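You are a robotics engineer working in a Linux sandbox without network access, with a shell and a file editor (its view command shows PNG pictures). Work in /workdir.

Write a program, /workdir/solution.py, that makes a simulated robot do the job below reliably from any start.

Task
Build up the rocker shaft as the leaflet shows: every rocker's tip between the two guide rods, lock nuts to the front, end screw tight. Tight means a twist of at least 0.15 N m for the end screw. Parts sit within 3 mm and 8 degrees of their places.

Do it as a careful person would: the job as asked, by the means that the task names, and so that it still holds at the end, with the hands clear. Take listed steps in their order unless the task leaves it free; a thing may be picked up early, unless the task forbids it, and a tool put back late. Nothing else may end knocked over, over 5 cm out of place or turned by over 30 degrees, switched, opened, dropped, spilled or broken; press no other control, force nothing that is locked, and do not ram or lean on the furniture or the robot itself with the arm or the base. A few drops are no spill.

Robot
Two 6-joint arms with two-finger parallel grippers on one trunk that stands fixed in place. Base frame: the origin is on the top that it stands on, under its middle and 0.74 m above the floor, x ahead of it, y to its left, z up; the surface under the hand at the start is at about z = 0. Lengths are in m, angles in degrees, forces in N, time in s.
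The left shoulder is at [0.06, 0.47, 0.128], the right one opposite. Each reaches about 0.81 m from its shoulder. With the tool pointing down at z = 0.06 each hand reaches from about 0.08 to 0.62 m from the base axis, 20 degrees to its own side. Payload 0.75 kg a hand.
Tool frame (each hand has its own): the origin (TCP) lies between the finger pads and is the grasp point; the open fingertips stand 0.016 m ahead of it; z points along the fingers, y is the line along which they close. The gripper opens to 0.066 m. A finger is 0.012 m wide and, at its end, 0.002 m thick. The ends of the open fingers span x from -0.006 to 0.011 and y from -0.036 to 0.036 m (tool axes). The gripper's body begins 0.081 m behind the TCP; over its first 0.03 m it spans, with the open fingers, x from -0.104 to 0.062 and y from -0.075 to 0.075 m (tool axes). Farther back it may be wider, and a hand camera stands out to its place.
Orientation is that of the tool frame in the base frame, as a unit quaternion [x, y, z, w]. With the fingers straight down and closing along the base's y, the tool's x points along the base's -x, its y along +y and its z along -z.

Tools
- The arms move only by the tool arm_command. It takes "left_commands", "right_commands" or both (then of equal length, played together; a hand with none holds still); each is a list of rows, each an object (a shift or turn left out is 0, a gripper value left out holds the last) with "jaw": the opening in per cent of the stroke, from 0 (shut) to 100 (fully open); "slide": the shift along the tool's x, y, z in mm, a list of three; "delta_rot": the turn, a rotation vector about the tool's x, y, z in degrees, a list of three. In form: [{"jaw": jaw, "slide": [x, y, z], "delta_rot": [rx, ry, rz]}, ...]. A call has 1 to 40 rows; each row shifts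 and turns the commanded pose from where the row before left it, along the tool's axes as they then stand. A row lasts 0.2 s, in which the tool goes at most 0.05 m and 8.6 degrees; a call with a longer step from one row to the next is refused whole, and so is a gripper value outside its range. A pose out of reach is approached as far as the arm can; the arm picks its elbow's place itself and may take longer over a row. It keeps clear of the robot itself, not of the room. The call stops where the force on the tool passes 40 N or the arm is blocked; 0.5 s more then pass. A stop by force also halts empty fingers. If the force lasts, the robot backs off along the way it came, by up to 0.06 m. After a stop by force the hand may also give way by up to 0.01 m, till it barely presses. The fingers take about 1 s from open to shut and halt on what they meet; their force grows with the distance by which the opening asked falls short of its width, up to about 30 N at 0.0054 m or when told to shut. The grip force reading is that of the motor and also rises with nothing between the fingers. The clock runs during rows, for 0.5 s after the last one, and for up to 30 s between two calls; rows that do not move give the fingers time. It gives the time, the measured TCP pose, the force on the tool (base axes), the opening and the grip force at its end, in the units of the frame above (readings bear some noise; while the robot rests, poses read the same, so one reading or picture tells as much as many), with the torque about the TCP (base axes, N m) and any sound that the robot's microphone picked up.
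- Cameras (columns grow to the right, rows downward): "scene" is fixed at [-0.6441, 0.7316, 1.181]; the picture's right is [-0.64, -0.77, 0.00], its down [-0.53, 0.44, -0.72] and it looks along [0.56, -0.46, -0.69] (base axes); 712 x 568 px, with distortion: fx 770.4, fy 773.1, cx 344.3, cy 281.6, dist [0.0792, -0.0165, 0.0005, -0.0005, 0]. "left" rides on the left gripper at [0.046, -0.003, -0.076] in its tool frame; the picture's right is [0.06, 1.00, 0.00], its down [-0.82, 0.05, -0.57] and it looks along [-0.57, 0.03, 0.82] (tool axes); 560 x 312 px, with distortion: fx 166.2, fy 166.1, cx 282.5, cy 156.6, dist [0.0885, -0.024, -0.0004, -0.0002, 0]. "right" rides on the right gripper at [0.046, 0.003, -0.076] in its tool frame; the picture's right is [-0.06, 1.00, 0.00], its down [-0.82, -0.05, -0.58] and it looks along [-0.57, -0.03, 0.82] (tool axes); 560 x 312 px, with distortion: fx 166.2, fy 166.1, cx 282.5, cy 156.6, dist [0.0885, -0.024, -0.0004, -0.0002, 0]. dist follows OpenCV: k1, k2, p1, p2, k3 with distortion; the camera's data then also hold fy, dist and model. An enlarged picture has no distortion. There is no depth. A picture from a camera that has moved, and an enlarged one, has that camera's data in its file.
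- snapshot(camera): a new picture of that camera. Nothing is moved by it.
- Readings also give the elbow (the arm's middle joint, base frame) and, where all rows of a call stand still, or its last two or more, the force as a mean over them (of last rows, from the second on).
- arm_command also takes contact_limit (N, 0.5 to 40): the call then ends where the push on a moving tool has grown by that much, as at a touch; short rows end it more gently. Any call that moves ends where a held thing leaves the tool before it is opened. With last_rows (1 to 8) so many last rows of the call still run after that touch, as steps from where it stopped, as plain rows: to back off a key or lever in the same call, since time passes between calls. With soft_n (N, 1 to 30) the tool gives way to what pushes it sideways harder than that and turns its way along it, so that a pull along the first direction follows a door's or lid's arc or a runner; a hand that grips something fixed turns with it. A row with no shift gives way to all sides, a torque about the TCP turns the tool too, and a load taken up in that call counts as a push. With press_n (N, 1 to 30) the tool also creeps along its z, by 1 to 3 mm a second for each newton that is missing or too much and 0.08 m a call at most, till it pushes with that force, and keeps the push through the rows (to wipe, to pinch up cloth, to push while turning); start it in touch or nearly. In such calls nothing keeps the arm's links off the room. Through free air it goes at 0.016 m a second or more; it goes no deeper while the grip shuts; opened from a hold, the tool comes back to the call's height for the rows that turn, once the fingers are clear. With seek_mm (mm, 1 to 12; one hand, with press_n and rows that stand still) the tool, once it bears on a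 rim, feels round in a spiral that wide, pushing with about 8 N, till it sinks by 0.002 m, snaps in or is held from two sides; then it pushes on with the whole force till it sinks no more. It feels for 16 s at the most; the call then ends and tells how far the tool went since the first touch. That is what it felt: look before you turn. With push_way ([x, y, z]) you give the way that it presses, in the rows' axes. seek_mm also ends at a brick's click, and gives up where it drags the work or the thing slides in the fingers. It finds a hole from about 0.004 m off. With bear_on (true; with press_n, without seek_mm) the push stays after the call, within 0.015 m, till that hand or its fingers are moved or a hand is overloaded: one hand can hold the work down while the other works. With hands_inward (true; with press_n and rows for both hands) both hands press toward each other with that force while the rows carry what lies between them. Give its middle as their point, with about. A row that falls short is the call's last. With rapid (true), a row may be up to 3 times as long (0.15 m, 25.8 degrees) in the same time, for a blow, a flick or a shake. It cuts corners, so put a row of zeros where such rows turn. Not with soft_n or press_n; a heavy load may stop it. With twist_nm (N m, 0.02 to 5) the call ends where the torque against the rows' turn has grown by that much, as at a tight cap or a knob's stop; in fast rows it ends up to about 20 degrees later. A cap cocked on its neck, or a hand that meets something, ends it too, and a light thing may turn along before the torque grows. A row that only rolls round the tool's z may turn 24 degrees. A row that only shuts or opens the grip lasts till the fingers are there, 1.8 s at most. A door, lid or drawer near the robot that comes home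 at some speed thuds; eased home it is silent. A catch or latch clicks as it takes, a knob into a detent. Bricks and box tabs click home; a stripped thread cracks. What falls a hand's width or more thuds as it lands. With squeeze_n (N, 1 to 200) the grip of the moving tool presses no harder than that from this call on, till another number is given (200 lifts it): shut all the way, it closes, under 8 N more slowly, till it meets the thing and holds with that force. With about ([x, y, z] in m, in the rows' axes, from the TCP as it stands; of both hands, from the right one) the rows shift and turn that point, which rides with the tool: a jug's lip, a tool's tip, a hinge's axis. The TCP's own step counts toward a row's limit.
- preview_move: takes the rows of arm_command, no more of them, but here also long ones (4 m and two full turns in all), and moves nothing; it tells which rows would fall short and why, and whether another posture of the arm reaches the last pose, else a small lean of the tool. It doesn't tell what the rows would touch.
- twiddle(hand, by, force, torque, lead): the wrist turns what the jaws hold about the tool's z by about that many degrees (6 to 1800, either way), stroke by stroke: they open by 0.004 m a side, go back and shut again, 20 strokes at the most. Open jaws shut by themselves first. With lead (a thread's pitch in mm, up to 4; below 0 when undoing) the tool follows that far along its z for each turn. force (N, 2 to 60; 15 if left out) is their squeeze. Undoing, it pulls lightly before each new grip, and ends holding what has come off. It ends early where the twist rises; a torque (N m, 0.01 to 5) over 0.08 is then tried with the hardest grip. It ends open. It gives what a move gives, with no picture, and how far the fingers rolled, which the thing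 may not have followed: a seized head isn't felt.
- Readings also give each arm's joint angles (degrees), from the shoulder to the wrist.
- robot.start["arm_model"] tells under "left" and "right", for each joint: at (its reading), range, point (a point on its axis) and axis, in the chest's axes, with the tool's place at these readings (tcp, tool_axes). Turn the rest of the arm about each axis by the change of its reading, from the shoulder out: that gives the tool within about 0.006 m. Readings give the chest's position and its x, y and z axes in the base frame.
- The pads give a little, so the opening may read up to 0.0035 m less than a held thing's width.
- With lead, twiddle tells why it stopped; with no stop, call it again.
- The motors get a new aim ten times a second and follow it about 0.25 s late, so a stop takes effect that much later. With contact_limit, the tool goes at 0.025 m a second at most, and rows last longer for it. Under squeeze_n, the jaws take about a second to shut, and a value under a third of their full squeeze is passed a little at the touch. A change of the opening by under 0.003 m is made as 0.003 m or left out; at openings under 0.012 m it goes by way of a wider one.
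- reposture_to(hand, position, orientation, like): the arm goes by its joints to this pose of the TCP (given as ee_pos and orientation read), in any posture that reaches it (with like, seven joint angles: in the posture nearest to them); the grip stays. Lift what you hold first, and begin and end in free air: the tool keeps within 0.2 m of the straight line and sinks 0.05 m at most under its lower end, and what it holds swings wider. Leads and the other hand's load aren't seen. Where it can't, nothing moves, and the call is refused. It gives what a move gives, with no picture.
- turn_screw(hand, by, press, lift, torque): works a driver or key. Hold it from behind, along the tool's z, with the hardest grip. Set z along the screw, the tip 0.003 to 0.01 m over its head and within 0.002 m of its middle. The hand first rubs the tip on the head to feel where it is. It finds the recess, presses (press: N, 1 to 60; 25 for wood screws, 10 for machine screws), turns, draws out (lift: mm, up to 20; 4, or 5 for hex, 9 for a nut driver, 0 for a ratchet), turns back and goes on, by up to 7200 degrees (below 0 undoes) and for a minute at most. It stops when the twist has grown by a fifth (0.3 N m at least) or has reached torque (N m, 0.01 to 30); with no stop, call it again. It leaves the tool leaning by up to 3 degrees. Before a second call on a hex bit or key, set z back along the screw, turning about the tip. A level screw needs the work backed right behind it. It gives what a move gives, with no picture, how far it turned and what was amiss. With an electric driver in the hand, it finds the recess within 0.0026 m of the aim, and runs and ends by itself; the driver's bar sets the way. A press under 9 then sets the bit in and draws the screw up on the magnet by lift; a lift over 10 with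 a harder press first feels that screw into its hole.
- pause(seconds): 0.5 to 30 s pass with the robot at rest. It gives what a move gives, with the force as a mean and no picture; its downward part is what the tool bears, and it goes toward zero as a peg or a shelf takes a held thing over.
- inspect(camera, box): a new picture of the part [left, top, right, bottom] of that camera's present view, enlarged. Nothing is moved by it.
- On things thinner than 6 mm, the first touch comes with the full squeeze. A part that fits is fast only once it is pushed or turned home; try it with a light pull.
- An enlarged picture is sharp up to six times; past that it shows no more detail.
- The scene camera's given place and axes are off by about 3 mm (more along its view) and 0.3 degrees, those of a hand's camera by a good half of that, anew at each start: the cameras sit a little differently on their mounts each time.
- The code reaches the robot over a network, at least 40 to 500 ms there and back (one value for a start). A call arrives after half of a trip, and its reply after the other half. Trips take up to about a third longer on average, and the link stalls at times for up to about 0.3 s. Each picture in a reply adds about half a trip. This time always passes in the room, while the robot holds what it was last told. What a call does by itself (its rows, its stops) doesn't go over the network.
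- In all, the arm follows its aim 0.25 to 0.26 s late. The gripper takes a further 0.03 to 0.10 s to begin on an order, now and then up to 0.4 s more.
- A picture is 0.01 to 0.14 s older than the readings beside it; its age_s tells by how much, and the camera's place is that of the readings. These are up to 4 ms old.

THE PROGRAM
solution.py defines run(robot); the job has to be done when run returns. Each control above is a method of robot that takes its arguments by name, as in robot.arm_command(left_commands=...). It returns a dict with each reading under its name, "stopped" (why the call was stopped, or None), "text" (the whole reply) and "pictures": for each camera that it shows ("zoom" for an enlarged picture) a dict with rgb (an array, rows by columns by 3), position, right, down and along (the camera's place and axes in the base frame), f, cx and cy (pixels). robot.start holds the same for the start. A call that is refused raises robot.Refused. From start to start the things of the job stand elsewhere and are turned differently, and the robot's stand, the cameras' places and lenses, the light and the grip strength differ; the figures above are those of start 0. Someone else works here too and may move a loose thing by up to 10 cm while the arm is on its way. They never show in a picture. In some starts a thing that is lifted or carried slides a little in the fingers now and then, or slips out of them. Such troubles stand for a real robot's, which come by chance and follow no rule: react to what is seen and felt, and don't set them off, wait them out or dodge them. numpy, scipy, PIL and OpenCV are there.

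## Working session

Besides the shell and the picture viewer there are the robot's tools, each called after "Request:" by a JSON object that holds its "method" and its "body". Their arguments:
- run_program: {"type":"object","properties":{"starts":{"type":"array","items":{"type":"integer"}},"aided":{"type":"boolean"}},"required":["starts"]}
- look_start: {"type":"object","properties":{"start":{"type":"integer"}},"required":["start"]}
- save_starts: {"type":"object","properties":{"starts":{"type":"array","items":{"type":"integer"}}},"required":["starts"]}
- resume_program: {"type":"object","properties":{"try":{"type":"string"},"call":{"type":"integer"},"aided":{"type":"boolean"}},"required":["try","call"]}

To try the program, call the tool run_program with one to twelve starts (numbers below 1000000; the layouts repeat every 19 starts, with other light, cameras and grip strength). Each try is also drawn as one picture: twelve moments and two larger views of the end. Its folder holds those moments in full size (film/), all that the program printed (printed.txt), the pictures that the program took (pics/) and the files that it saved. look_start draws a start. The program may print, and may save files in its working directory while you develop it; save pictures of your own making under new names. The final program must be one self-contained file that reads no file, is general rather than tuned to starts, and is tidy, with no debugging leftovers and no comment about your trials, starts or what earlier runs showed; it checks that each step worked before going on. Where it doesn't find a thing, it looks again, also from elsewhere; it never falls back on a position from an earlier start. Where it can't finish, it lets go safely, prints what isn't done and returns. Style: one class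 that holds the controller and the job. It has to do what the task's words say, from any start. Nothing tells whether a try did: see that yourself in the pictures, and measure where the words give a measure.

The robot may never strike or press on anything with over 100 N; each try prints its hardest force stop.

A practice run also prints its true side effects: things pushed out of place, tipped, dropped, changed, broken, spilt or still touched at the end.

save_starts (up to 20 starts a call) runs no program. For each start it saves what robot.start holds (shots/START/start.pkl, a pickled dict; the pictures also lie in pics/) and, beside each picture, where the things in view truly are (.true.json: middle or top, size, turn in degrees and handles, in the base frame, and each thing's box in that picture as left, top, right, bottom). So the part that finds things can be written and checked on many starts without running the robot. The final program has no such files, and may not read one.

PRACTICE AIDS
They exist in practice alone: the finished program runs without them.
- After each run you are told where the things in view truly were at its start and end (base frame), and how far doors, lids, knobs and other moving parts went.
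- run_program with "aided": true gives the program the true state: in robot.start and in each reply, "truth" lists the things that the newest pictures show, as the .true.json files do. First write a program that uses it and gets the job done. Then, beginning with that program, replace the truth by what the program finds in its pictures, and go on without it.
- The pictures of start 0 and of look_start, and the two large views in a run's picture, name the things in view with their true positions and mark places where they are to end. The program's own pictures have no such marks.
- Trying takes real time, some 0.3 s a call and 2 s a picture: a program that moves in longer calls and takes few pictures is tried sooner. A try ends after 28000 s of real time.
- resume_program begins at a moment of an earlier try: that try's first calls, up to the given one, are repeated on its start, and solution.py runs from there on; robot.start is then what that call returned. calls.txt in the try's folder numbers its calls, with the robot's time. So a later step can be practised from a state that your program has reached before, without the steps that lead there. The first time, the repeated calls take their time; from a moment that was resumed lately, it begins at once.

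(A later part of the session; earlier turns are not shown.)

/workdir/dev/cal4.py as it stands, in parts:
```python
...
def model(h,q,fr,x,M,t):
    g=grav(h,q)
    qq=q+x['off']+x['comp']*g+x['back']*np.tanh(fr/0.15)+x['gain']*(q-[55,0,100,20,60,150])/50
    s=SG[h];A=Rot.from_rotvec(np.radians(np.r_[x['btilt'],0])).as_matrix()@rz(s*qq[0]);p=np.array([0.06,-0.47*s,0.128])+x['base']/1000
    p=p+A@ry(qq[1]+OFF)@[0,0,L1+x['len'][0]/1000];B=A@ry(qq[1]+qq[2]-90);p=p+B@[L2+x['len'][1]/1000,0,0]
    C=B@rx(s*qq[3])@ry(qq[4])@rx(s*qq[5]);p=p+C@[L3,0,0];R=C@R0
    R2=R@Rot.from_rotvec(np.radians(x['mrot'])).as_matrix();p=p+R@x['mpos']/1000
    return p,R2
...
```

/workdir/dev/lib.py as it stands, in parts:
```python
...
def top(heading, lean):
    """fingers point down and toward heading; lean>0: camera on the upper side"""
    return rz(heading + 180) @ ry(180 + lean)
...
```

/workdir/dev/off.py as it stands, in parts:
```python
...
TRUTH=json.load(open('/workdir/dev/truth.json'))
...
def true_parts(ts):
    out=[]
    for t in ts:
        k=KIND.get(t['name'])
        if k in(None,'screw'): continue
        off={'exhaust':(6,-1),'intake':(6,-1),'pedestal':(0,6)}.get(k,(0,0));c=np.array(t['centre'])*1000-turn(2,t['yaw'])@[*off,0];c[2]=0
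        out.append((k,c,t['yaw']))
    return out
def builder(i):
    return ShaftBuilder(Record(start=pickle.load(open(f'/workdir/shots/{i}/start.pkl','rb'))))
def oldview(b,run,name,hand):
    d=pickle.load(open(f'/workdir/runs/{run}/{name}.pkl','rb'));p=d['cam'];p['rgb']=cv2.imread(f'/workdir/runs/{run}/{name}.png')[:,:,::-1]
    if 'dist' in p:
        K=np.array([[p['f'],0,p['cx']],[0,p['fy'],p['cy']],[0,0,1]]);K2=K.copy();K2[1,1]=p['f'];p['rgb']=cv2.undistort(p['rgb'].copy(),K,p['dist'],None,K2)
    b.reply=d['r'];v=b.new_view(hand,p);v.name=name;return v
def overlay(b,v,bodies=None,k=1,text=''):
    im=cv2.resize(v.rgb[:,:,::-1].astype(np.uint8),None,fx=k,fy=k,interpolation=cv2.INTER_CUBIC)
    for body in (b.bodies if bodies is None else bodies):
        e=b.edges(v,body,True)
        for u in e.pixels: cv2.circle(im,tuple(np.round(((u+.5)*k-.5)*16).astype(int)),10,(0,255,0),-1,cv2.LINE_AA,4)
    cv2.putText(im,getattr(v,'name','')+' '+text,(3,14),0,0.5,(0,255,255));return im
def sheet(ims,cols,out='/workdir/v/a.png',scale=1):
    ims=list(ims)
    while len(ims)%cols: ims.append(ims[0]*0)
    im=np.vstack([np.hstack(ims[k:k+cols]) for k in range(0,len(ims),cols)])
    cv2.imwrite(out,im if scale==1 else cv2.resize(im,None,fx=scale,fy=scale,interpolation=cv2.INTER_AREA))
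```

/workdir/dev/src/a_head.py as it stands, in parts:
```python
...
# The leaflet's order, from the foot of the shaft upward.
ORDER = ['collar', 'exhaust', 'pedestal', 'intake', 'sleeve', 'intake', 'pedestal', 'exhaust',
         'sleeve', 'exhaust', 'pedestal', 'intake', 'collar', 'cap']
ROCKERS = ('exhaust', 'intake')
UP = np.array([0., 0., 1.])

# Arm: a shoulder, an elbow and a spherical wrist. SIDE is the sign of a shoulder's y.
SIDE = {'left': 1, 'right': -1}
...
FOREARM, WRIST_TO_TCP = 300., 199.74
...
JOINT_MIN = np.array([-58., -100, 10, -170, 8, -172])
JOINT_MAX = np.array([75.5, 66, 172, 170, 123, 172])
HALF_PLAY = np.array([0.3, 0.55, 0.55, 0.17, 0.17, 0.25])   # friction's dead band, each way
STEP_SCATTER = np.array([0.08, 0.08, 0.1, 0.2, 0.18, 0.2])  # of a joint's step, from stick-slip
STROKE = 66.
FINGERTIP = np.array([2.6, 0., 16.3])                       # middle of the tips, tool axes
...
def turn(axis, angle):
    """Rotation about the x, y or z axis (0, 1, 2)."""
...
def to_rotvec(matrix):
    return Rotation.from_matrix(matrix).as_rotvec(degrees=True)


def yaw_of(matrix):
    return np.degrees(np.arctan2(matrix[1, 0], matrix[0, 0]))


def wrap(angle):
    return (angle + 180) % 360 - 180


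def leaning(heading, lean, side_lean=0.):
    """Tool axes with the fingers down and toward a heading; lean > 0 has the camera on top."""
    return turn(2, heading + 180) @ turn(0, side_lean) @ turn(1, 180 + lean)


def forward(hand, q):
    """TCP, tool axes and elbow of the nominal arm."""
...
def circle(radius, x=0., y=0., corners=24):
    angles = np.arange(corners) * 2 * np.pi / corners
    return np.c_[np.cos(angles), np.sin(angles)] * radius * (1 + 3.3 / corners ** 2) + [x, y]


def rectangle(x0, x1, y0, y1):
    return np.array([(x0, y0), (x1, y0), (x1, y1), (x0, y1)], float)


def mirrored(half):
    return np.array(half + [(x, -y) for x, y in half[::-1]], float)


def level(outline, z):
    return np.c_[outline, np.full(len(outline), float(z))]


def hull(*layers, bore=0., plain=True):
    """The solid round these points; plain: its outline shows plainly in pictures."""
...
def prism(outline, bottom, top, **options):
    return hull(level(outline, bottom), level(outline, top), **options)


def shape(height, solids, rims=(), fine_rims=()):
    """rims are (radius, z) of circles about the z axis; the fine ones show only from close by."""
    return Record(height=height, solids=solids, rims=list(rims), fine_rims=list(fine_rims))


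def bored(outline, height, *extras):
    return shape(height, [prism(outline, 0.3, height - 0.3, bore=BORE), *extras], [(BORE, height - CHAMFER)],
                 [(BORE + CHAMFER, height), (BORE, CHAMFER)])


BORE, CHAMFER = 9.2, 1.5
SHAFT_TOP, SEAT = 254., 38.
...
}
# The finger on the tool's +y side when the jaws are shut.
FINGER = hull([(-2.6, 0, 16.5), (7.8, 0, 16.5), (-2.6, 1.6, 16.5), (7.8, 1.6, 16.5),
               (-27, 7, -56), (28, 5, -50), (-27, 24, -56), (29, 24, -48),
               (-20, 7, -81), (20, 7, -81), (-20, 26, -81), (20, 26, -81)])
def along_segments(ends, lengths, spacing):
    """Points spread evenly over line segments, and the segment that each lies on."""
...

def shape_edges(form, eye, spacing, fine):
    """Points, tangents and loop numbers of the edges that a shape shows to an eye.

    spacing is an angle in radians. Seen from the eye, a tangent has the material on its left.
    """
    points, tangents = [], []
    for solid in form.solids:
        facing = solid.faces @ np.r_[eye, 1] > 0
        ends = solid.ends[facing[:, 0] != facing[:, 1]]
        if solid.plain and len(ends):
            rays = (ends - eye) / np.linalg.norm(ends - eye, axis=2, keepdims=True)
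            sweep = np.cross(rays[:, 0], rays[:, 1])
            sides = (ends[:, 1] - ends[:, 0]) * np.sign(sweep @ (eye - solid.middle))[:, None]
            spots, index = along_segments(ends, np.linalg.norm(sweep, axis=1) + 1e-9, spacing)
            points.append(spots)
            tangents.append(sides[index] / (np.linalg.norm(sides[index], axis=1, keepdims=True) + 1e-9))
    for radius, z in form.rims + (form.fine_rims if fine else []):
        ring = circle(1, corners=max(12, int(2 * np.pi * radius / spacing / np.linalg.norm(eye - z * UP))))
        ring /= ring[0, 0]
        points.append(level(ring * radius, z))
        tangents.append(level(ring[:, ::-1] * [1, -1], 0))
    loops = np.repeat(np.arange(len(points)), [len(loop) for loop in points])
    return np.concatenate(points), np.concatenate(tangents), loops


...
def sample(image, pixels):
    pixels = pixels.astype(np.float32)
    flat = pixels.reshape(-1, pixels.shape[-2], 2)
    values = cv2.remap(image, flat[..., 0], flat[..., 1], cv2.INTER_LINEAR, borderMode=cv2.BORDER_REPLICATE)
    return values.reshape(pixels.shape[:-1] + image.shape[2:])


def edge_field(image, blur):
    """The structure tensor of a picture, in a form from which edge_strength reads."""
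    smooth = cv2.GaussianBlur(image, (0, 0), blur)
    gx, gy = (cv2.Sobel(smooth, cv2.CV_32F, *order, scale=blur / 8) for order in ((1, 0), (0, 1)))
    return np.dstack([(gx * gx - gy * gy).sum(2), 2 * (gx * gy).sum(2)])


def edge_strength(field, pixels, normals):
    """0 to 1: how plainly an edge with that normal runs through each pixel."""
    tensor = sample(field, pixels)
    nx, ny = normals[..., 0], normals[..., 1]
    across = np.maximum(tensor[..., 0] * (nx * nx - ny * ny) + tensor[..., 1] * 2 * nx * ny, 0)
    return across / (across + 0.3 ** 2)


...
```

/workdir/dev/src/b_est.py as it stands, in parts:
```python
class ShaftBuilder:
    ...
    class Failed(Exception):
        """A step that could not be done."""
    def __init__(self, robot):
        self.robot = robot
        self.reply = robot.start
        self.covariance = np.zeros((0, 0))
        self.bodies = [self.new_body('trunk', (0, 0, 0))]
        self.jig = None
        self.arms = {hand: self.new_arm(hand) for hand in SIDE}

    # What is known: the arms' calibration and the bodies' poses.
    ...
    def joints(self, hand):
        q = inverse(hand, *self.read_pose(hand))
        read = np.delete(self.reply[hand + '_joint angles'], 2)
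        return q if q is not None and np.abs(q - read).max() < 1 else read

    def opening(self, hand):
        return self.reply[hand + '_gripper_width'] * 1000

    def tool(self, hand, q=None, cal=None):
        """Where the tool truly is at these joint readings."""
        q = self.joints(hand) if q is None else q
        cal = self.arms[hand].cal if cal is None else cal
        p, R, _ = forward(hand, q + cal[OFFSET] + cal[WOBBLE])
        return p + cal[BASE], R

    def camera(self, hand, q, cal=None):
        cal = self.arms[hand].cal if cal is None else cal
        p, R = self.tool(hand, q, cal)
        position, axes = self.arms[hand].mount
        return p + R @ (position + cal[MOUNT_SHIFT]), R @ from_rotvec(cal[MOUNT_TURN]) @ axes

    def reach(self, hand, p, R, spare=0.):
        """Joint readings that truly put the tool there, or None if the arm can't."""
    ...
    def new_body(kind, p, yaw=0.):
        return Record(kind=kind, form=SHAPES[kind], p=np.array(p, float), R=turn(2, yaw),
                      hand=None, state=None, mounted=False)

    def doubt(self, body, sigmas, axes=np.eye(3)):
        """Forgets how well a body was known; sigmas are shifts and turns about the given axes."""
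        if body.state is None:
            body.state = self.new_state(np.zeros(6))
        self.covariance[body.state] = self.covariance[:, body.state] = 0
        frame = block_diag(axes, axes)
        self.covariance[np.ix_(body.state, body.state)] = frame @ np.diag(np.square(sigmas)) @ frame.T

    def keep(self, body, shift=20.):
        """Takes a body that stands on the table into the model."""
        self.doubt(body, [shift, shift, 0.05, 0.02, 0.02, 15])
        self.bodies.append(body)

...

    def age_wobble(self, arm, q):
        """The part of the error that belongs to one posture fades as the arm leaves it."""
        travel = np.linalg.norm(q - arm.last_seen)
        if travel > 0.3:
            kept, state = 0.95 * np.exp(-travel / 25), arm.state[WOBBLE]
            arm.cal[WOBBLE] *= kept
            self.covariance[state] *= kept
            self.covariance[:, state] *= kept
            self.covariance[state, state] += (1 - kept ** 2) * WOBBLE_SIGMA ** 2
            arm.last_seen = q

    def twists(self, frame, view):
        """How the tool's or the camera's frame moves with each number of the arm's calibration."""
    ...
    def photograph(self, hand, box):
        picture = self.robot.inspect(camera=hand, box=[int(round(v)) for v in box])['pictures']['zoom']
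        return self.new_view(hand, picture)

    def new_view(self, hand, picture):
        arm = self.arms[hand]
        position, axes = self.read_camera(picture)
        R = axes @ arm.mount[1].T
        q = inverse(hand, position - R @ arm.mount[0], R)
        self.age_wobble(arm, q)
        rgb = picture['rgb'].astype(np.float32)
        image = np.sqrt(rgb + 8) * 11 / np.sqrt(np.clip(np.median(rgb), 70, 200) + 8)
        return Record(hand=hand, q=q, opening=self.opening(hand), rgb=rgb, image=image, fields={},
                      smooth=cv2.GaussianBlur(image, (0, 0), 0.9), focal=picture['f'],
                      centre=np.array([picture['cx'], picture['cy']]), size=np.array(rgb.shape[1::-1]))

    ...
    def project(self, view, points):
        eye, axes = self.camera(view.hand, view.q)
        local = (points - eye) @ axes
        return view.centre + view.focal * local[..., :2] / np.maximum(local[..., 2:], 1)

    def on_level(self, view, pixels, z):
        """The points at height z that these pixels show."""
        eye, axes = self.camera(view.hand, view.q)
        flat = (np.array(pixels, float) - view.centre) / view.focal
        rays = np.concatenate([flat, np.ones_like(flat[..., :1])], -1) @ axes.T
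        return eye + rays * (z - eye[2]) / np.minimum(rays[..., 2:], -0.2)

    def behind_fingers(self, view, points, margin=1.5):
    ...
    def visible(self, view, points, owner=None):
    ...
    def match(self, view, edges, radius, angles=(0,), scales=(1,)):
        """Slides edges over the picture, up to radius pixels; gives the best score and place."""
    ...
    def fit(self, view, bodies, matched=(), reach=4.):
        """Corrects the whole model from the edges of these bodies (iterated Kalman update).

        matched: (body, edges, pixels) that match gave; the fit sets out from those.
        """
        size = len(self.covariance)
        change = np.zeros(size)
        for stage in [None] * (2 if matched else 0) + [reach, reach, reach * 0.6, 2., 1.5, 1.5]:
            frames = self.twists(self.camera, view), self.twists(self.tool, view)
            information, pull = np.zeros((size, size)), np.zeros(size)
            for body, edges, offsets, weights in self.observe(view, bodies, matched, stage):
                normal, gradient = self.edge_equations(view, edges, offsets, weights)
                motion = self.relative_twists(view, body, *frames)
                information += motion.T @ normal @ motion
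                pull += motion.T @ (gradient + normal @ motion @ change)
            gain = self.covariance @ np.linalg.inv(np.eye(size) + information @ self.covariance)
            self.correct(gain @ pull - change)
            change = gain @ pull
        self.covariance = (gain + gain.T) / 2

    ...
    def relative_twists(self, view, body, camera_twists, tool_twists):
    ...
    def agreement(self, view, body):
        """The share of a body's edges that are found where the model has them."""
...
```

View /workdir/v/a.png

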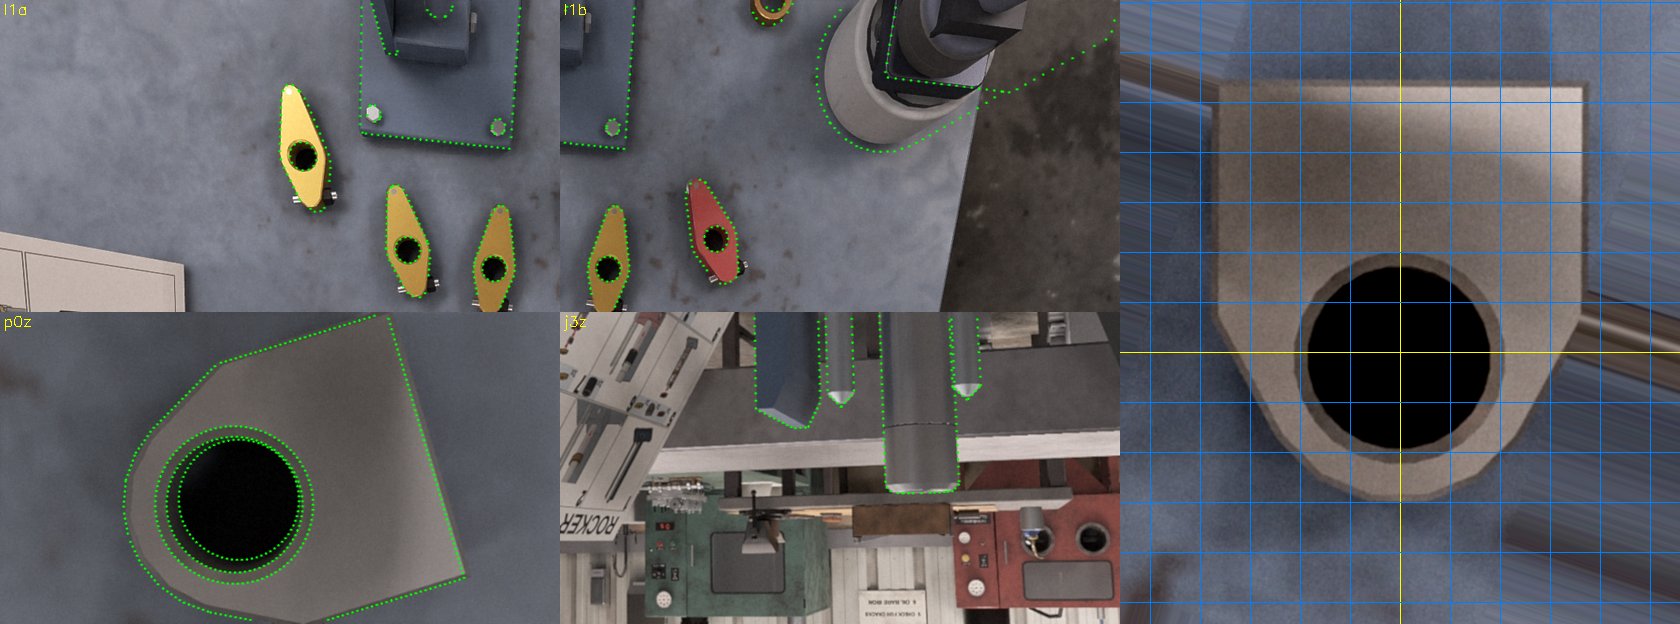

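```bash
cd /workdir/dev && python3 - <<'E'
s=open('src/a_head.py').read()
a=s.index('BORE, CHAMFER = '); b=s.index("# The finger on the tool's")
s=s[:a]+'''BORE, CHAMFER = 9.15, 1.4
SHAFT_TOP, SEAT = 257.6, 38.
ROCKER = bored(mirrored([(44.5, 2), (40, 6), (3.6, 15.25), (-3, 15.25), (-28.5, 7.6), (-33.2, 3)]), 16,
               prism(rectangle(-29, -20, -17, 15), 3, 13, plain=False))
SHAPES = {
    'exhaust': ROCKER,
    'intake': ROCKER,
    'pedestal': bored(mirrored([(28, 19), (4, 19), (-9.3, 11.1), (-12.6, 7.25), (-14.3, 2.5)])[:, ::-1], 20),
    'sleeve': bored(circle(12.9), 20),
    'collar': bored(circle(13.95), 10),
    'cap': shape(11, [prism(circle(13.95), 0.5, 10.5, bore=4.3)], [(4.3, 10.2)]),
    'screw': shape(8, [prism(circle(6.5), 0, 7.6), prism(circle(4), -17.4, 0)]),
    'block': shape(36, [prism(rectangle(-30, 30, -60, 60), 0, 35.5),
                        prism(rectangle(-34, 34, 24, 46), 36, 92, plain=False)]),
    'leaflet': shape(265, [hull(level(rectangle(-210, 210, -97, 97), 0), level(rectangle(-210, 210, 35, 40), 265))]),
    # The jig's x points from the shaft to the fence; the rods stand at -y.
    'jig': shape(SHAFT_TOP, [
        hull(level(circle(9), SEAT), level(circle(9), SHAFT_TOP - 1.5), level(circle(7.5), SHAFT_TOP)),
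        prism(rectangle(-54, 54, -68.9, 68.9), 0, 10),
        prism(rectangle(-20, 29, -20, 20), 10, SEAT, plain=False),
        hull(level(rectangle(29.2, 37.2, -20, 20), 10), level(rectangle(29.2, 37.2, -20, 20), 230.5),
             level(rectangle(33, 37.2, -20, 20), 237.5)),
        *[hull(level(circle(2.9, x, -35.9, 12), 10), level(circle(2.9, x, -35.9, 12), 237.5), [(x, -35.9, 240.5)])
          for x in (-13.5, 13.5)],
        *[prism(circle(4.6, x, y, 12), 10, 14) for x in (-44.3, 44.3) for y in (-59.4, 59.4)]],
        [(4., SHAFT_TOP - 0.8)], [(7.5, SHAFT_TOP)]),
    'trunk': shape(700, [prism(circle(52), 0, 72), prism(rectangle(-45, 40, -40, 40), 72, 135),
                         hull(level(circle(30), 100), level(circle(30, -160), 560)),
                         *[prism(circle(105, 60, y, 8), 0, 30) for y in (-470, 470)],
                         *[prism(circle(70, 60, y, 8), 30, 130) for y in (-470, 470)]]),
}
'''+s[b:]
s=s.replace('''def shape_edges(form''','''def wire(solid, spacing):
    """Points along a solid's edges."""
    lengths = np.linalg.norm(solid.ends[:, 1] - solid.ends[:, 0], axis=1)
    return np.r_[solid.corners, along_segments(solid.ends, lengths, spacing)[0]]


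def box_points(x, y, z):
    return np.array(list(product(*(np.linspace(a, b, int((b - a) / 14) + 2) for a, b in (x, y, z)))))


FINGER_POINTS = wire(FINGER, 9)
PALM_POINTS = np.r_[box_points((-32, 35), (-75, 75), (-111, -81)), box_points((35, 62), (-16, 16), (-111, -81)),
                    box_points((-104, -45), (-30, 30), (-125, -92)), box_points((-75, -32), (-30, 30), (-150, -81))]


def shape_edges(form''')
s=s.replace('''def edge_field(image''','''def colour_of(rgb, background):
    """Lightness, redness and yellowness against the background, as logarithms."""
    red, green, blue = np.moveaxis(np.log((rgb + 4) / (background + 4)), -1, 0)
    return (red + green + blue) / 3, red - green, green - blue


def edge_field(image''')
open('src/a_head.py','w').write(s)
s=open('src/b_est.py').read()
s=s.replace("for stage in [None] * (2 if matched else 0)","for stage in [None] * (3 if matched else 0)")
s=s.replace('''    def age_wobble(''','''    def remember(self):
        return (self.covariance.copy(), [(arm, arm.cal.copy()) for arm in self.arms.values()],
                [(body, body.p, body.R) for body in self.bodies])

    def go_back_to(self, memory):
        covariance, arms, bodies = memory
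        self.covariance[:len(covariance), :len(covariance)] = covariance
        for arm, cal in arms:
            arm.cal = cal.copy()
        for body, p, R in bodies:
            body.p, body.R = p, R

    def forget(self, body):
        self.bodies = [other for other in self.bodies if other is not body]

    def loose(self, *kinds):
        """The parts that lie on the table, all or of the given kinds."""
        return [body for body in self.bodies
                if body.kind in (kinds or ORDER) and body.hand is None and not body.mounted]

    def age_wobble(''')
s=s.replace('''    def new_view(self''','''    def look_at(self, hand, point, radius):
        """An enlarged picture of what lies within the radius of a point."""
        lens = self.arms[hand].lens
        eye, axes = self.camera(hand, self.joints(hand))
        local = (point - eye) @ axes
        local[2] = max(local[2], 0.3 * np.linalg.norm(local))
        matrix = np.array([[lens['f'], 0, lens['cx']], [0, lens.get('fy', lens['f']), lens['cy']], [0, 0, 1]])
        middle = cv2.projectPoints(local[None], np.zeros(3), np.zeros(3), matrix, np.array(lens['dist']))[0].ravel()
        size = np.array(lens['rgb'].shape[1::-1])
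        half = size * np.clip(lens['f'] * radius * np.linalg.norm(local) / local[2] ** 2 / size[1], 1 / 12, 1 / 2)
        middle = np.clip(middle, half, size - half)
        return self.photograph(hand, np.r_[middle - half, middle + half])

    def new_view(self''')
open('src/b_est.py','w').write(s)
E
cat > src/c_find.py <<'E'
    # Finding things.

    def track(self, view, bodies=None):
        """Finds known bodies again and corrects the model; gives those found and those gone."""
        camera_twists, tool_twists = self.twists(self.camera, view), self.twists(self.tool, view)
        matched, gone, steady = [], [], []
        for body in self.loose() + [self.jig] if bodies is None else bodies:
            edges = self.edges(view, body)
            if body.kind == 'jig':
                steady += [body] * (len(edges.points) > 30)
                continue
            if edges.share < 0.6 or len(edges.points) < 12:
                continue
            motion = self.relative_twists(view, body, camera_twists, tool_twists)
            shift = motion[:3] + np.cross(motion[3:].T, edges.points.mean(0)).T
            sigma = np.sqrt(np.linalg.eigvalsh(shift @ self.covariance @ shift.T)[-1])
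            angles = (0,) if body.kind in ROUND else (0, -4, 4, -8, 8)
            score, pixels = self.match(view, edges, min(7 + 3 * sigma, 20) / edges.pixel, angles)
            if score < PLAIN_MATCH:
                gone.append(body)
                continue
            if body.hand is None and np.abs(pixels - edges.pixels).max() * edges.pixel > 2.5 + 3 * sigma:
                self.doubt(body, ON_TABLE)
            matched.append((body, edges, pixels))
        found = [body for body, _, _ in matched]
        if found or steady:
            self.fit(view, found + steady, matched)
        return found, gone

    def round_spots(self, view):
        """Pixels with a rim or a ring of a part's size round them, on the table."""
        corners = self.on_level(view, view.size * [[0, 0], [1, 0], [0, 1], [1, 1]], 14)[:, :2]
        low, high = np.maximum(corners.min(0), TABLE[0]), np.minimum(corners.max(0), TABLE[1])
        if (high - low < 40).any():
            return []
        x, y = np.meshgrid(np.arange(low[0], high[0]), np.arange(low[1], high[1]))
        pixels = self.project(view, np.dstack([x, y, np.full(x.shape, 14.)]))
        field = edge_field(sample(view.smooth, pixels), 1)
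        cells = np.dstack([x, y]) - low
        score = np.max([np.mean([edge_strength(field, cells + radius * normal, normal)
                                 for normal in circle(1, corners=16)], 0) for radius in (9.7, 13.5)], 0)
        score *= ((pixels > 8) & (pixels < view.size - 8)).all(2)
        peaks = (score == cv2.dilate(score, np.ones((21, 21)))) & (score > 0.5)
        return pixels[peaks][np.argsort(-score[peaks])[:20]]

    def kinds_by_colour(self, view, pixel):
        """What the part round this pixel can be, by the colour of its top."""
        def ring(radius):
            return sample(view.rgb, self.project(view, level(circle(radius), 0) + self.on_level(view, pixel, 14)))

        table = np.median(np.r_[ring(32), ring(42)], 0)
        light, red, yellow = colour_of(np.median(ring(11.8), 0), table)
        if red > 0.3 and red > yellow + 0.15:
            return ['exhaust']
        if yellow > 0.33:
            return ['intake'] if np.mean(colour_of(ring(24), table)[2] > 0.3) > 0.06 else ['collar']
        if light < -0.3:
            return ['sleeve']
        return ['pedestal', 'cap'] if red + yellow > 0.07 else []

    def best_pose(self, view, kind, pixel):
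        """The best match for a part of this kind with the middle of its top near the pixel."""
        best = Record(score=0.)
        place = self.on_level(view, pixel, SHAPES[kind].height) * [1, 1, 0]
        for yaw in (0,) if kind in ROUND else range(0, 360, 12):
            body = self.new_body(kind, place, yaw)
            edges = self.edges(view, body, spacing=max(4, view.focal / np.linalg.norm(place - self.camera(view.hand, view.q)[0]) * 3))
            if edges.share > 0.65:
                score, pixels = self.match(view, edges, 6 / edges.pixel, (0,) if kind in ROUND else (-4, 0, 4))
                if score > best.score:
                    best = Record(score=score, body=body, edges=edges, pixels=pixels)
        return best

    def detect(self, view):
        """Takes the parts that are new in this picture into the model."""
        for pixel in self.round_spots(view):
            spot = self.on_level(view, pixel, 14)
            if not self.visible(view, spot[None] + 8 * UP)[0] or self.distance(spot[None], self.bodies)[0] < 7:
                continue
            options = [self.best_pose(view, kind, pixel) for kind in self.kinds_by_colour(view, pixel)]
            best = max(options, key=lambda option: option.score, default=Record(score=0.))
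            if best.score > SURE_MATCH:
                self.keep(best.body)
                self.fit(view, [best.body], [(best.body, best.edges, best.pixels)])

    def update(self, view):
        """Brings the model up to date with a picture of the table."""
        found, gone = self.track(view)
        for body in gone:
            self.forget(body)
        self.detect(view)
        return found

    def find_shaft_top(self, view):
        """A stand-in for the jig with its shaft's top where the picture has it, or None."""
        jig = self.new_body('jig', self.on_level(view, view.size / 2, SHAFT_TOP) * [1, 1, 0])
        eye, _ = self.camera(view.hand, view.q)
        pixel = (eye[2] - SHAFT_TOP) / view.focal
        normals = np.r_[circle(1), circle(1, corners=16)]
        rings = Record(pixels=view.size / 2 + np.r_[circle(9), circle(4, corners=16)] / pixel, normals=normals, pixel=pixel)
        score, pixels = self.match(view, rings, view.size[0] / 2, scales=np.geomspace(0.84, 1.2, 7))
        jig.p = self.on_level(view, pixels.mean(0), SHAFT_TOP) * [1, 1, 0]
        return jig if score > SURE_MATCH else None

    def fit_jig(self, view, stand_in):
        """Matches the jig's head and its foot apart, since the camera's tilt is not known yet."""
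        def match_head(yaw):
            stand_in.R = turn(2, yaw)
            head = self.edges(view, stand_in, heights=(215, 300))
            return *self.match(view, head, 4 / head.pixel, (-4, 0, 4), (0.88, 0.94, 1, 1.06, 1.13)), head, yaw

        known, self.bodies = self.bodies, []
        _, head_pixels, head, yaw = max(map(match_head, range(0, 360, 12)), key=lambda result: result[0])
        stand_in.R = turn(2, yaw)
        foot = self.edges(view, stand_in, heights=(-1, 15))
        _, foot_pixels = self.match(view, foot, 45 / foot.pixel, range(-6, 7, 2), (0.94, 0.97, 1, 1.03, 1.06))
        self.bodies = known
        memory, jig = self.remember(), self.jig or stand_in
        if jig is stand_in:
            self.keep(jig, 30)
        self.fit(view, [jig], [(jig, head, head_pixels), (jig, foot, foot_pixels)], reach=6)
        if self.agreement(view, jig) > 0.6:
            self.jig = jig
            return True
        self.go_back_to(memory)
        self.forget(stand_in)
        return False

    def find_jig(self, hand):
        """Looks straight down on the shaft, which also gives the arm its first calibration."""
        spots = [(x, y, 0) for y in (15, -60, 90) for x in (220, 160, 285)]
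        for spot in ([self.jig.p] * 2 if self.jig else []) + spots:
            for radius in (240, 135):
                q = self.pose_above(hand, np.array(spot, float) + 420 * UP)
                if q is None:
                    break
                self.travel(hand, q)
                view = self.look_at(hand, np.array(spot, float), radius)
                stand_in = self.find_shaft_top(view)
                if stand_in is None:
                    break
                spot = stand_in.p
            else:
                if self.fit_jig(view, stand_in):
                    return
        raise self.Failed('the jig was not found')

    def pose_above(self, hand, eye):
        """Joint readings with the camera at the eye, looking down between the fingers."""
        for swing, lean in sorted(product(range(0, 50, 5), (33, 28, 38)), key=lambda way: way[0] + abs(way[1] - 33)):
            R = leaning(-SIDE[hand] * (90 + swing), lean)
            q = self.reach(hand, eye - R @ self.arms[hand].mount[0], R, 1)
            if q is not None:
                return q
        return None

    def colour_maps(self, view):
        """The colours of a wide picture against the table's, and where the fingers leave it free."""
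        x, y = np.meshgrid(np.arange(0, view.size[0], 3.), np.arange(0, view.size[1], 3.))
        pixels = np.dstack([x, y])
        points = self.on_level(view, pixels, 0)
        free = ~self.behind_fingers(view, points.reshape(-1, 3), 3).reshape(x.shape) & (y < 0.6 * view.size[1])
        rgb = sample(view.rgb, pixels)
        on_table = free & (np.abs(points[..., :2] - [200, 0]) < [250, 350]).all(2)
        return *colour_of(rgb, np.median(rgb[on_table], 0)), free, points

    def fit_to_masks(self, kind, views, masks, place):
        """The pose in which a body covers the most of what the masks reward."""
        cameras = [self.camera(view.hand, view.q) for view in views]

        def cover(pose):
            corners = SHAPES[kind].solids[0].corners @ turn(2, pose[2]).T + [pose[0], pose[1], 0]
            total = 0.
            for view, mask, (eye, axes) in zip(views, masks, cameras):
                local = (corners - eye) @ axes
                pixels = (view.centre + view.focal * local[:, :2] / np.maximum(local[:, 2:], 10)) / 3
                outline = cv2.convexHull(np.round(pixels * 16).astype(np.int32))
                total += mask[cv2.fillConvexPoly(np.zeros(mask.shape, np.uint8), outline, 1, shift=4) > 0].sum()
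            return total

        def climb(pose):
            score = cover(pose)
            for step in (32, 16, 8, 4, 2, 1):
                while True:
                    moves = [pose + step * np.array(move) * [1, 1, 0.3] for move in product((-1, 0, 1), repeat=3)]
                    scores = [cover(move) for move in moves]
                    if max(scores) <= score:
                        break
                    score, pose = max(scores), moves[int(np.argmax(scores))]
            return score, pose

        _, pose = max((climb(np.r_[place[:2], yaw]) for yaw in range(0, 360, 45)), key=lambda result: result[0])
        return self.new_body(kind, (pose[0], pose[1], 0), pose[2])

    def find_furnishings(self, views):
        """Finds the leaflet's stand and the block with the screw and the key, in wide pictures."""
        paper, wood, handle = [], [], []
        for view in views:
            light, red, yellow, free, points = self.colour_maps(view)
            near = free & ((points[..., :2] > TABLE[0]) & (points[..., :2] < TABLE[1])).all(2)
            bare = np.abs(red) + np.abs(yellow) < 0.1
            white = (light > 0.25) & (red + yellow > 0.1) & (yellow < 0.3)
            paper.append((free * (white - 2. * (bare & near)), near & white, points))
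            brown = (light > 0) & (red > 0.15) & (red < 0.5) & (yellow > 0.25) & (yellow < 0.6)
            wood.append((near * (1. * brown - bare), near & brown, points))
            green = near & (red < -0.3)
            eye = self.camera(view.hand, view.q)[0]
            handle.extend(points[green] + (eye - points[green]) * 84 / eye[2])
        for kind, maps, width in (('leaflet', paper, 7), ('block', wood, 5)):
            blobs = [points[cv2.erode(mask.astype(np.uint8), np.ones((width, width))) > 0] for _, mask, points in maps]
            blob = max(blobs, key=len)
            if len(blob):
                body = self.fit_to_masks(kind, views, [reward for reward, _, _ in maps], np.median(blob, 0))
                if kind == 'block' and handle and (np.median(handle, 0) - body.p) @ body.R[:, 1] < 0:
                    body.R = body.R @ turn(2, 180)
                self.bodies = [other for other in self.bodies if other.kind != kind] + [body]

    def missing(self):
        wanted = ORDER[len(self.stack):]
        return [kind for kind in set(wanted) if len(self.loose(kind)) < wanted.count(kind)]

    def survey(self, x=220.):
        """Both hands look the table over from high up, each from its own side."""
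        wide = []
        for hand in SIDE:
            for y in (80, 220, 360):
                q = self.reach(hand, np.array([x, SIDE[hand] * y, 330]), leaning(-SIDE[hand] * 90, 22))
                if q is None:
                    continue
                self.travel(hand, q, STROKE)
                for box in TILES:
                    self.update(self.photograph(hand, box))
                wide.append(self.photograph(hand, (0, 0, 560, 312)))
        self.find_furnishings(wide)

E
cat > src/d_move.py <<'E'
    # Keeping clear.

    def distance(self, points, bodies):
        """A lower bound on each point's distance from these bodies."""
        nearest = np.full(len(points), 100.)
        for body in bodies:
            local = (points - body.p) @ body.R
            for solid in body.form.solids:
                boxed = np.linalg.norm(np.maximum(np.maximum(solid.low - local, local - solid.high), 0), axis=1)
                close = boxed < nearest
                if close.any():
                    planar = (local[close] @ solid.planes[:, :3].T + solid.planes[:, 3]).max(1)
                    nearest[close] = np.minimum(nearest[close], np.where(boxed[close] > 0, np.maximum(planar, boxed[close]), planar))
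        return nearest

    def clearance(self, hand, q, opening, ignore=(), table=True):
        """How much more room than they need the hand, its load and the forearm have at this posture."""
        p, R = self.tool(hand, q)
        finger = FINGER_POINTS + [0, opening / 2, 0]
        loads = [wire(solid, 12) @ body.R.T + body.p for body in self.bodies
                 if body.hand == hand and all(body is not other for other in ignore) for solid in body.form.solids]
        local = np.concatenate([finger, finger * [1, -1, 1], PALM_POINTS, *loads])
        needs = np.interp(local[:, 2], [-81, 0], [7, 2])
        wrist = p - R[:, 2] * WRIST_TO_TCP
        links = np.r_[np.linspace(p - R[:, 2] * 130, wrist, 4), np.linspace(wrist, forward(hand, q)[2], 10)]
        points, needs = np.r_[p + local @ R.T, links], np.r_[needs, np.full(len(links), 50.)]
        others = [body for body in self.bodies if body.hand is None and all(body is not other for other in ignore)]
        room = self.distance(points, others)
        return ((np.minimum(room, points[:, 2]) if table else room) - needs).min()

    def steps_between(self, hand, start, goal, shift, angle):
        middle = (start + goal) / 2
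        poses = [forward(hand, q) for q in (start, (start + middle) / 2, middle, (middle + goal) / 2, goal)]
        return int(np.ceil(4 * max(max(np.linalg.norm(b[0] - a[0]) / shift, np.linalg.norm(to_rotvec(b[1] @ a[1].T)) / angle, 0.01)
                                   for a, b in zip(poses, poses[1:]))))

    def route(self, hand, goal, opening):
        """Postures to pass through on a clear way to the goal."""
        start = self.joints(hand)
        ends = [(self.tool(hand, q)[0], self.clearance(hand, q, opening) - 1) for q in (start, goal)]
        verdicts = {}

        def clear(a, b):
            key = a.tobytes() + b.tobytes()
            if key not in verdicts:
                postures = np.linspace(a, b, self.steps_between(hand, a, b, 18, 7) + 1)
                verdicts[key] = all(self.clearance(hand, q, opening) > min(
                    14, *(room + 0.15 * np.linalg.norm(self.tool(hand, q)[0] - p) for p, room in ends))
                    for q in postures[np.argsort(np.arange(len(postures)) % 4, kind='stable')])
            return verdicts[key]

        def raised(q):
            p, R = self.tool(hand, q)
            options = [self.reach(hand, p + rise * UP - back * R[:, 2], R) for rise in (40, 100, 180, 260) for back in (0, 60)]
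            return [q] + [option for option in options if option is not None]

        def length(way):
            return np.linalg.norm(np.diff(way, axis=0) * [8, 7, 6, 2, 3, 0.7], axis=1).sum()

        random = np.random.default_rng(0)
        high = np.clip((start + goal) / 2 * [1, 0, 0, 1, 0.5, 1] + [0, -10, 80, 0, 45, 0]
                       + random.normal(size=(12, 6)) * [12, 12, 15, 10, 15, 10], JOINT_MIN, JOINT_MAX)
        ways = [[start, a, *via, b, goal] for a, b in product(raised(start), raised(goal)) for via in [[]] + [[q] for q in high]]
        for way in sorted(ways, key=length):
            if all(clear(a, b) for a, b in zip(way, way[1:])):
                return [b for a, b in zip(way, way[1:]) if b is not a]
        raise self.Failed('no clear way for the arm')

    # Moving.

    def rows_for(self, hand, commands):
        poses = [forward(hand, q) for q in [self.arms[hand].command, *commands]]
        return [{'slide': ((b[0] - a[0]) @ a[1]).tolist(), 'delta_rot': to_rotvec(a[1].T @ b[1]).tolist()}
                for a, b in zip(poses, poses[1:])]

    def send(self, hand, commands, **options):
        """Plays joint commands, one a row; tells whether they ran to their end."""
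        arm = self.arms[hand]
        for first in range(0, len(commands), 40):
            batch = commands[first:first + 40]
            self.reply = self.robot.arm_command(**{hand + '_commands': self.rows_for(hand, batch)}, **options)
            arm.command = batch[-1]
            if self.reply['stopped'] or 'out of reach' in self.reply['text']:
                arm.command = self.joints(hand)
                return False
        return True

    def glide(self, hand, way, speed=30., learn=True, **options):
        """Moves through these postures at up to speed mm a row, allowing for friction and sag.

        A joint only follows once its command leads it by its dead band, so each leg begins by
        taking that up. Where the joints then come to rest tells how far they sag.
        """
        arm = self.arms[hand]
        q, commands = self.joints(hand), [arm.command]
        for goal in way:
            start, direction = q, np.sign(goal - q) * (np.abs(goal - q) > 0.05)
            first = np.where(direction, start + arm.lag + direction * HALF_PLAY, commands[-1])
            count = self.steps_between(hand, start, goal, speed, 6.5)
            shares = np.arange(1, count + 1) / count
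            if count > 3:
                shares = np.r_[0.4 / count, shares[:-1], 1 - 0.4 / count, 1]
            commands += [np.minimum(first + (goal - start) * share, JOINT_MAX + 1) for share in shares]
            q = goal
        done = self.send(hand, commands[1:] + commands[-1:], **options)
        if done and learn:
            now = self.joints(hand)
            lead = arm.command - now
            moved = direction * (now - start) > 0.15
            arm.lag += moved * np.where(np.abs(now - start) > 2, 1, 0.5) * (lead - direction * HALF_PLAY - arm.lag)
            arm.lag = np.clip(arm.lag, lead - HALF_PLAY - 0.05, lead + HALF_PLAY + 0.05)
        return done

    def travel(self, hand, goal, opening=None):
        if opening is not None and abs(opening - self.arms[hand].jaw) > 1:
            self.set_jaws(hand, opening)
        if not self.glide(hand, self.route(hand, goal, self.opening(hand))):
            raise self.Failed('the arm was stopped on its way')

    def pose_error(self, hand, p, R, point, q=None):
        """From the tool's pose to this one: the shift of a point of the tool, and the turn."""
        now, axes = self.tool(hand, q)
        return np.r_[p + R @ point - now - axes @ point, to_rotvec(R @ axes.T)]

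    def settle(self, hand, p, R, tolerance, point=FINGERTIP, tries=8, learn=True):
        """Brings the tool to a pose close by, and gives the weighted error that is left.

        Every joint that moves adds some scatter, so each try moves only those that pay.
        """
        weights = np.array([1, 1, 0.6, 1, 1, 0.5])
        for attempt in range(tries + 1):
            q = self.joints(hand)
            error = self.pose_error(hand, p, R, point, q) * weights
            if np.linalg.norm(error) < tolerance or attempt == tries:
                return np.linalg.norm(error)
            rates = np.array([error - self.pose_error(hand, p, R, point, q + step) * weights
                              for step in 0.1 * np.eye(6)]).T / 0.1
            options = []
            for chosen in (list(c) for count in range(1, 7) for c in combinations(range(6), count)):
                step = np.zeros(6)
                step[chosen] = np.linalg.lstsq(rates[:, chosen], error, rcond=1e-3)[0]
                step = np.clip(q + step, JOINT_MIN - 0.5, JOINT_MAX + 0.5) - q
                scatter = np.sum((rates * STEP_SCATTER)[:, chosen] ** 2)
                options.append((np.sum((error - rates @ step) ** 2) + 0.5 * scatter, step))
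            if not self.glide(hand, [q + min(options, key=lambda option: option[0])[1]], 8, learn):
                raise self.Failed('the arm was stopped')

    def slide(self, hand, p, R, speed=10., learn=True, **options):
        """Moves the tool along a straight line; tells whether it got there unhindered."""
        start = self.tool(hand)[0]
        count = int(np.linalg.norm(p - start) / 45) + 1
        way = [self.reach(hand, start + (p - start) * (k + 1) / count, R, -0.8) for k in range(count)]
        if any(q is None for q in way):
            raise self.Failed('a place is out of reach')
        return self.glide(hand, way, speed, learn, **options)

    def set_jaws(self, hand, opening, **options):
        self.arms[hand].jaw = opening = float(np.clip(opening, 0, STROKE))
        self.reply = self.robot.arm_command(**{hand + '_commands': [{'jaw': 100 * opening / STROKE}]}, **options)

    def park(self, hand):
        self.travel(hand, self.reach(hand, np.array([220., SIDE[hand] * 360, 340]), leaning(-SIDE[hand] * 90, 22)))

    def take_turn(self, hand):
        """Gets the other arm out of this one's way."""
        other = next(name for name in SIDE if name != hand)
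        p = self.tool(other)[0]
        if p[1] * SIDE[other] < 320 or p[2] < 300:
            self.park(other)

E
python3 - <<'E'
s=open('/workdir/dev/src/a_head.py').read()
s=s.replace("UP = np.array([0., 0., 1.])\n","""ROUND = ('collar', 'sleeve', 'cap', 'screw')
UP = np.array([0., 0., 1.])
TABLE = np.array([[-200., -520.], [600., 520.]])            # where things are looked for
ON_TABLE = [10, 10, 0.05, 0.02, 0.02, 15]                   # doubt about a thing that stands there
PLAIN_MATCH, SURE_MATCH = 0.55, 0.66                        # scores to know a thing again, and anew
TILES = [(188, 100, 378, 206), (110, 5, 300, 111), (265, 5, 455, 111)]  # what the open fingers leave free
""")
open('/workdir/dev/src/a_head.py','w').write(s)
s=open('/workdir/dev/src/b_est.py').read()
s=s.replace("        self.jig = None\n","        self.jig = None\n        self.stack = []\n")
s=s.replace("self.doubt(body, [shift, shift, 0.05, 0.02, 0.02, 15])","self.doubt(body, [shift, shift] + ON_TABLE[2:])")
open('/workdir/dev/src/b_est.py','w').write(s)
E
cat > t4.py <<'E'
from off import *
ims=[]
for i in (7,0,13,11):
    b=builder(i);t=time.time();run=f'010_start{i}'
    for h in SIDE:
        v=oldview(b,run,h[0]+'j',h);si=b.find_shaft_top(v)
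        ok=si is not None and b.fit_jig(v,si);print(i,h,si and si.p,ok,b.jig and (b.jig.p,round(yaw_of(b.jig.R),1),b.agreement(v,b.jig)))
    if b.jig is None: continue
    W=[]
    for h in SIDE:
        for k in '210':
            for c in 'cab': b.update(oldview(b,run,h[0]+k+c,h))
            W.append(oldview(b,run,h[0]+k+'w',h))
    t1=time.time();b.find_furnishings(W);print('time',t1-t,time.time()-t1,'missing',b.missing())
    TP=true_parts(TRUTH[str(i)])
    print([(x.kind[:3],)+min((round(float(np.linalg.norm(c-x.p)),1),k[:3],0 if k in ROUND else int(wrap(yaw_of(x.R)-y))) for k,c,y in TP) for x in b.loose()])
    print([(x.kind,x.p,int(yaw_of(x.R))) for x in b.bodies if x.kind in('block','leaflet','jig')],[(t['centre'],t['yaw']) for t in TRUTH[str(i)] if t['name'] in('end screw','hex key')])
    ims+=[overlay(b,W[k]) for k in(1,2,4)]
sheet(ims,3)
E
timeout 570 python3 t4.py
```

```text
7 left [244.51  -3.57  -0.  ] True (array([244.51,  -3.57,  -0.  ]), np.float64(-0.1), np.float64(0.9681274900398407))
7 right [256.1   -5.97   0.  ] False (array([244.51,  -3.57,  -0.  ]), np.float64(-0.1), np.float64(0.25098039215686274))
time 12.071004867553711 1.4087049961090088 missing []
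[('int', 7.5, 'int', 0), ('exh', 7.5, 'exh', 0), ('int', 7.3, 'int', 0), ('exh', 7.7, 'exh', 0), ('exh', 7.6, 'exh', 0), ('col', 7.0, 'col', 0), ('sle', 7.2, 'sle', 0), ('int', 7.0, 'int', 0), ('ped', 6.6, 'ped', 0), ('ped', 6.3, 'ped', 0), ('sle', 7.4, 'sle', 0), ('ped', 5.7, 'ped', 0), ('col', 7.3, 'col', 0), ('cap', 5.2, 'cap', 0)]
[('jig', array([248.16,  -2.15,   0.01]), 0), ('leaflet', array([707.3 , 117.42,   0.  ]), -67), ('block', array([ 293.98, -334.74,    0.  ]), -95)] [([0.257, -0.327, 0.031], -95.0), ([0.327, -0.332, 0.048], -95.0)]
0 left [268.56 -61.09   0.  ] False None
0 right [231.03 -48.09  -0.  ] False None
13 left [143.93   1.41  -0.  ] False None
13 right [ 237.35 -112.72   -0.  ] False None
11 left [146.73  52.1   -0.  ] False None
11 right [156.96 -44.2   -0.  ] False None
```

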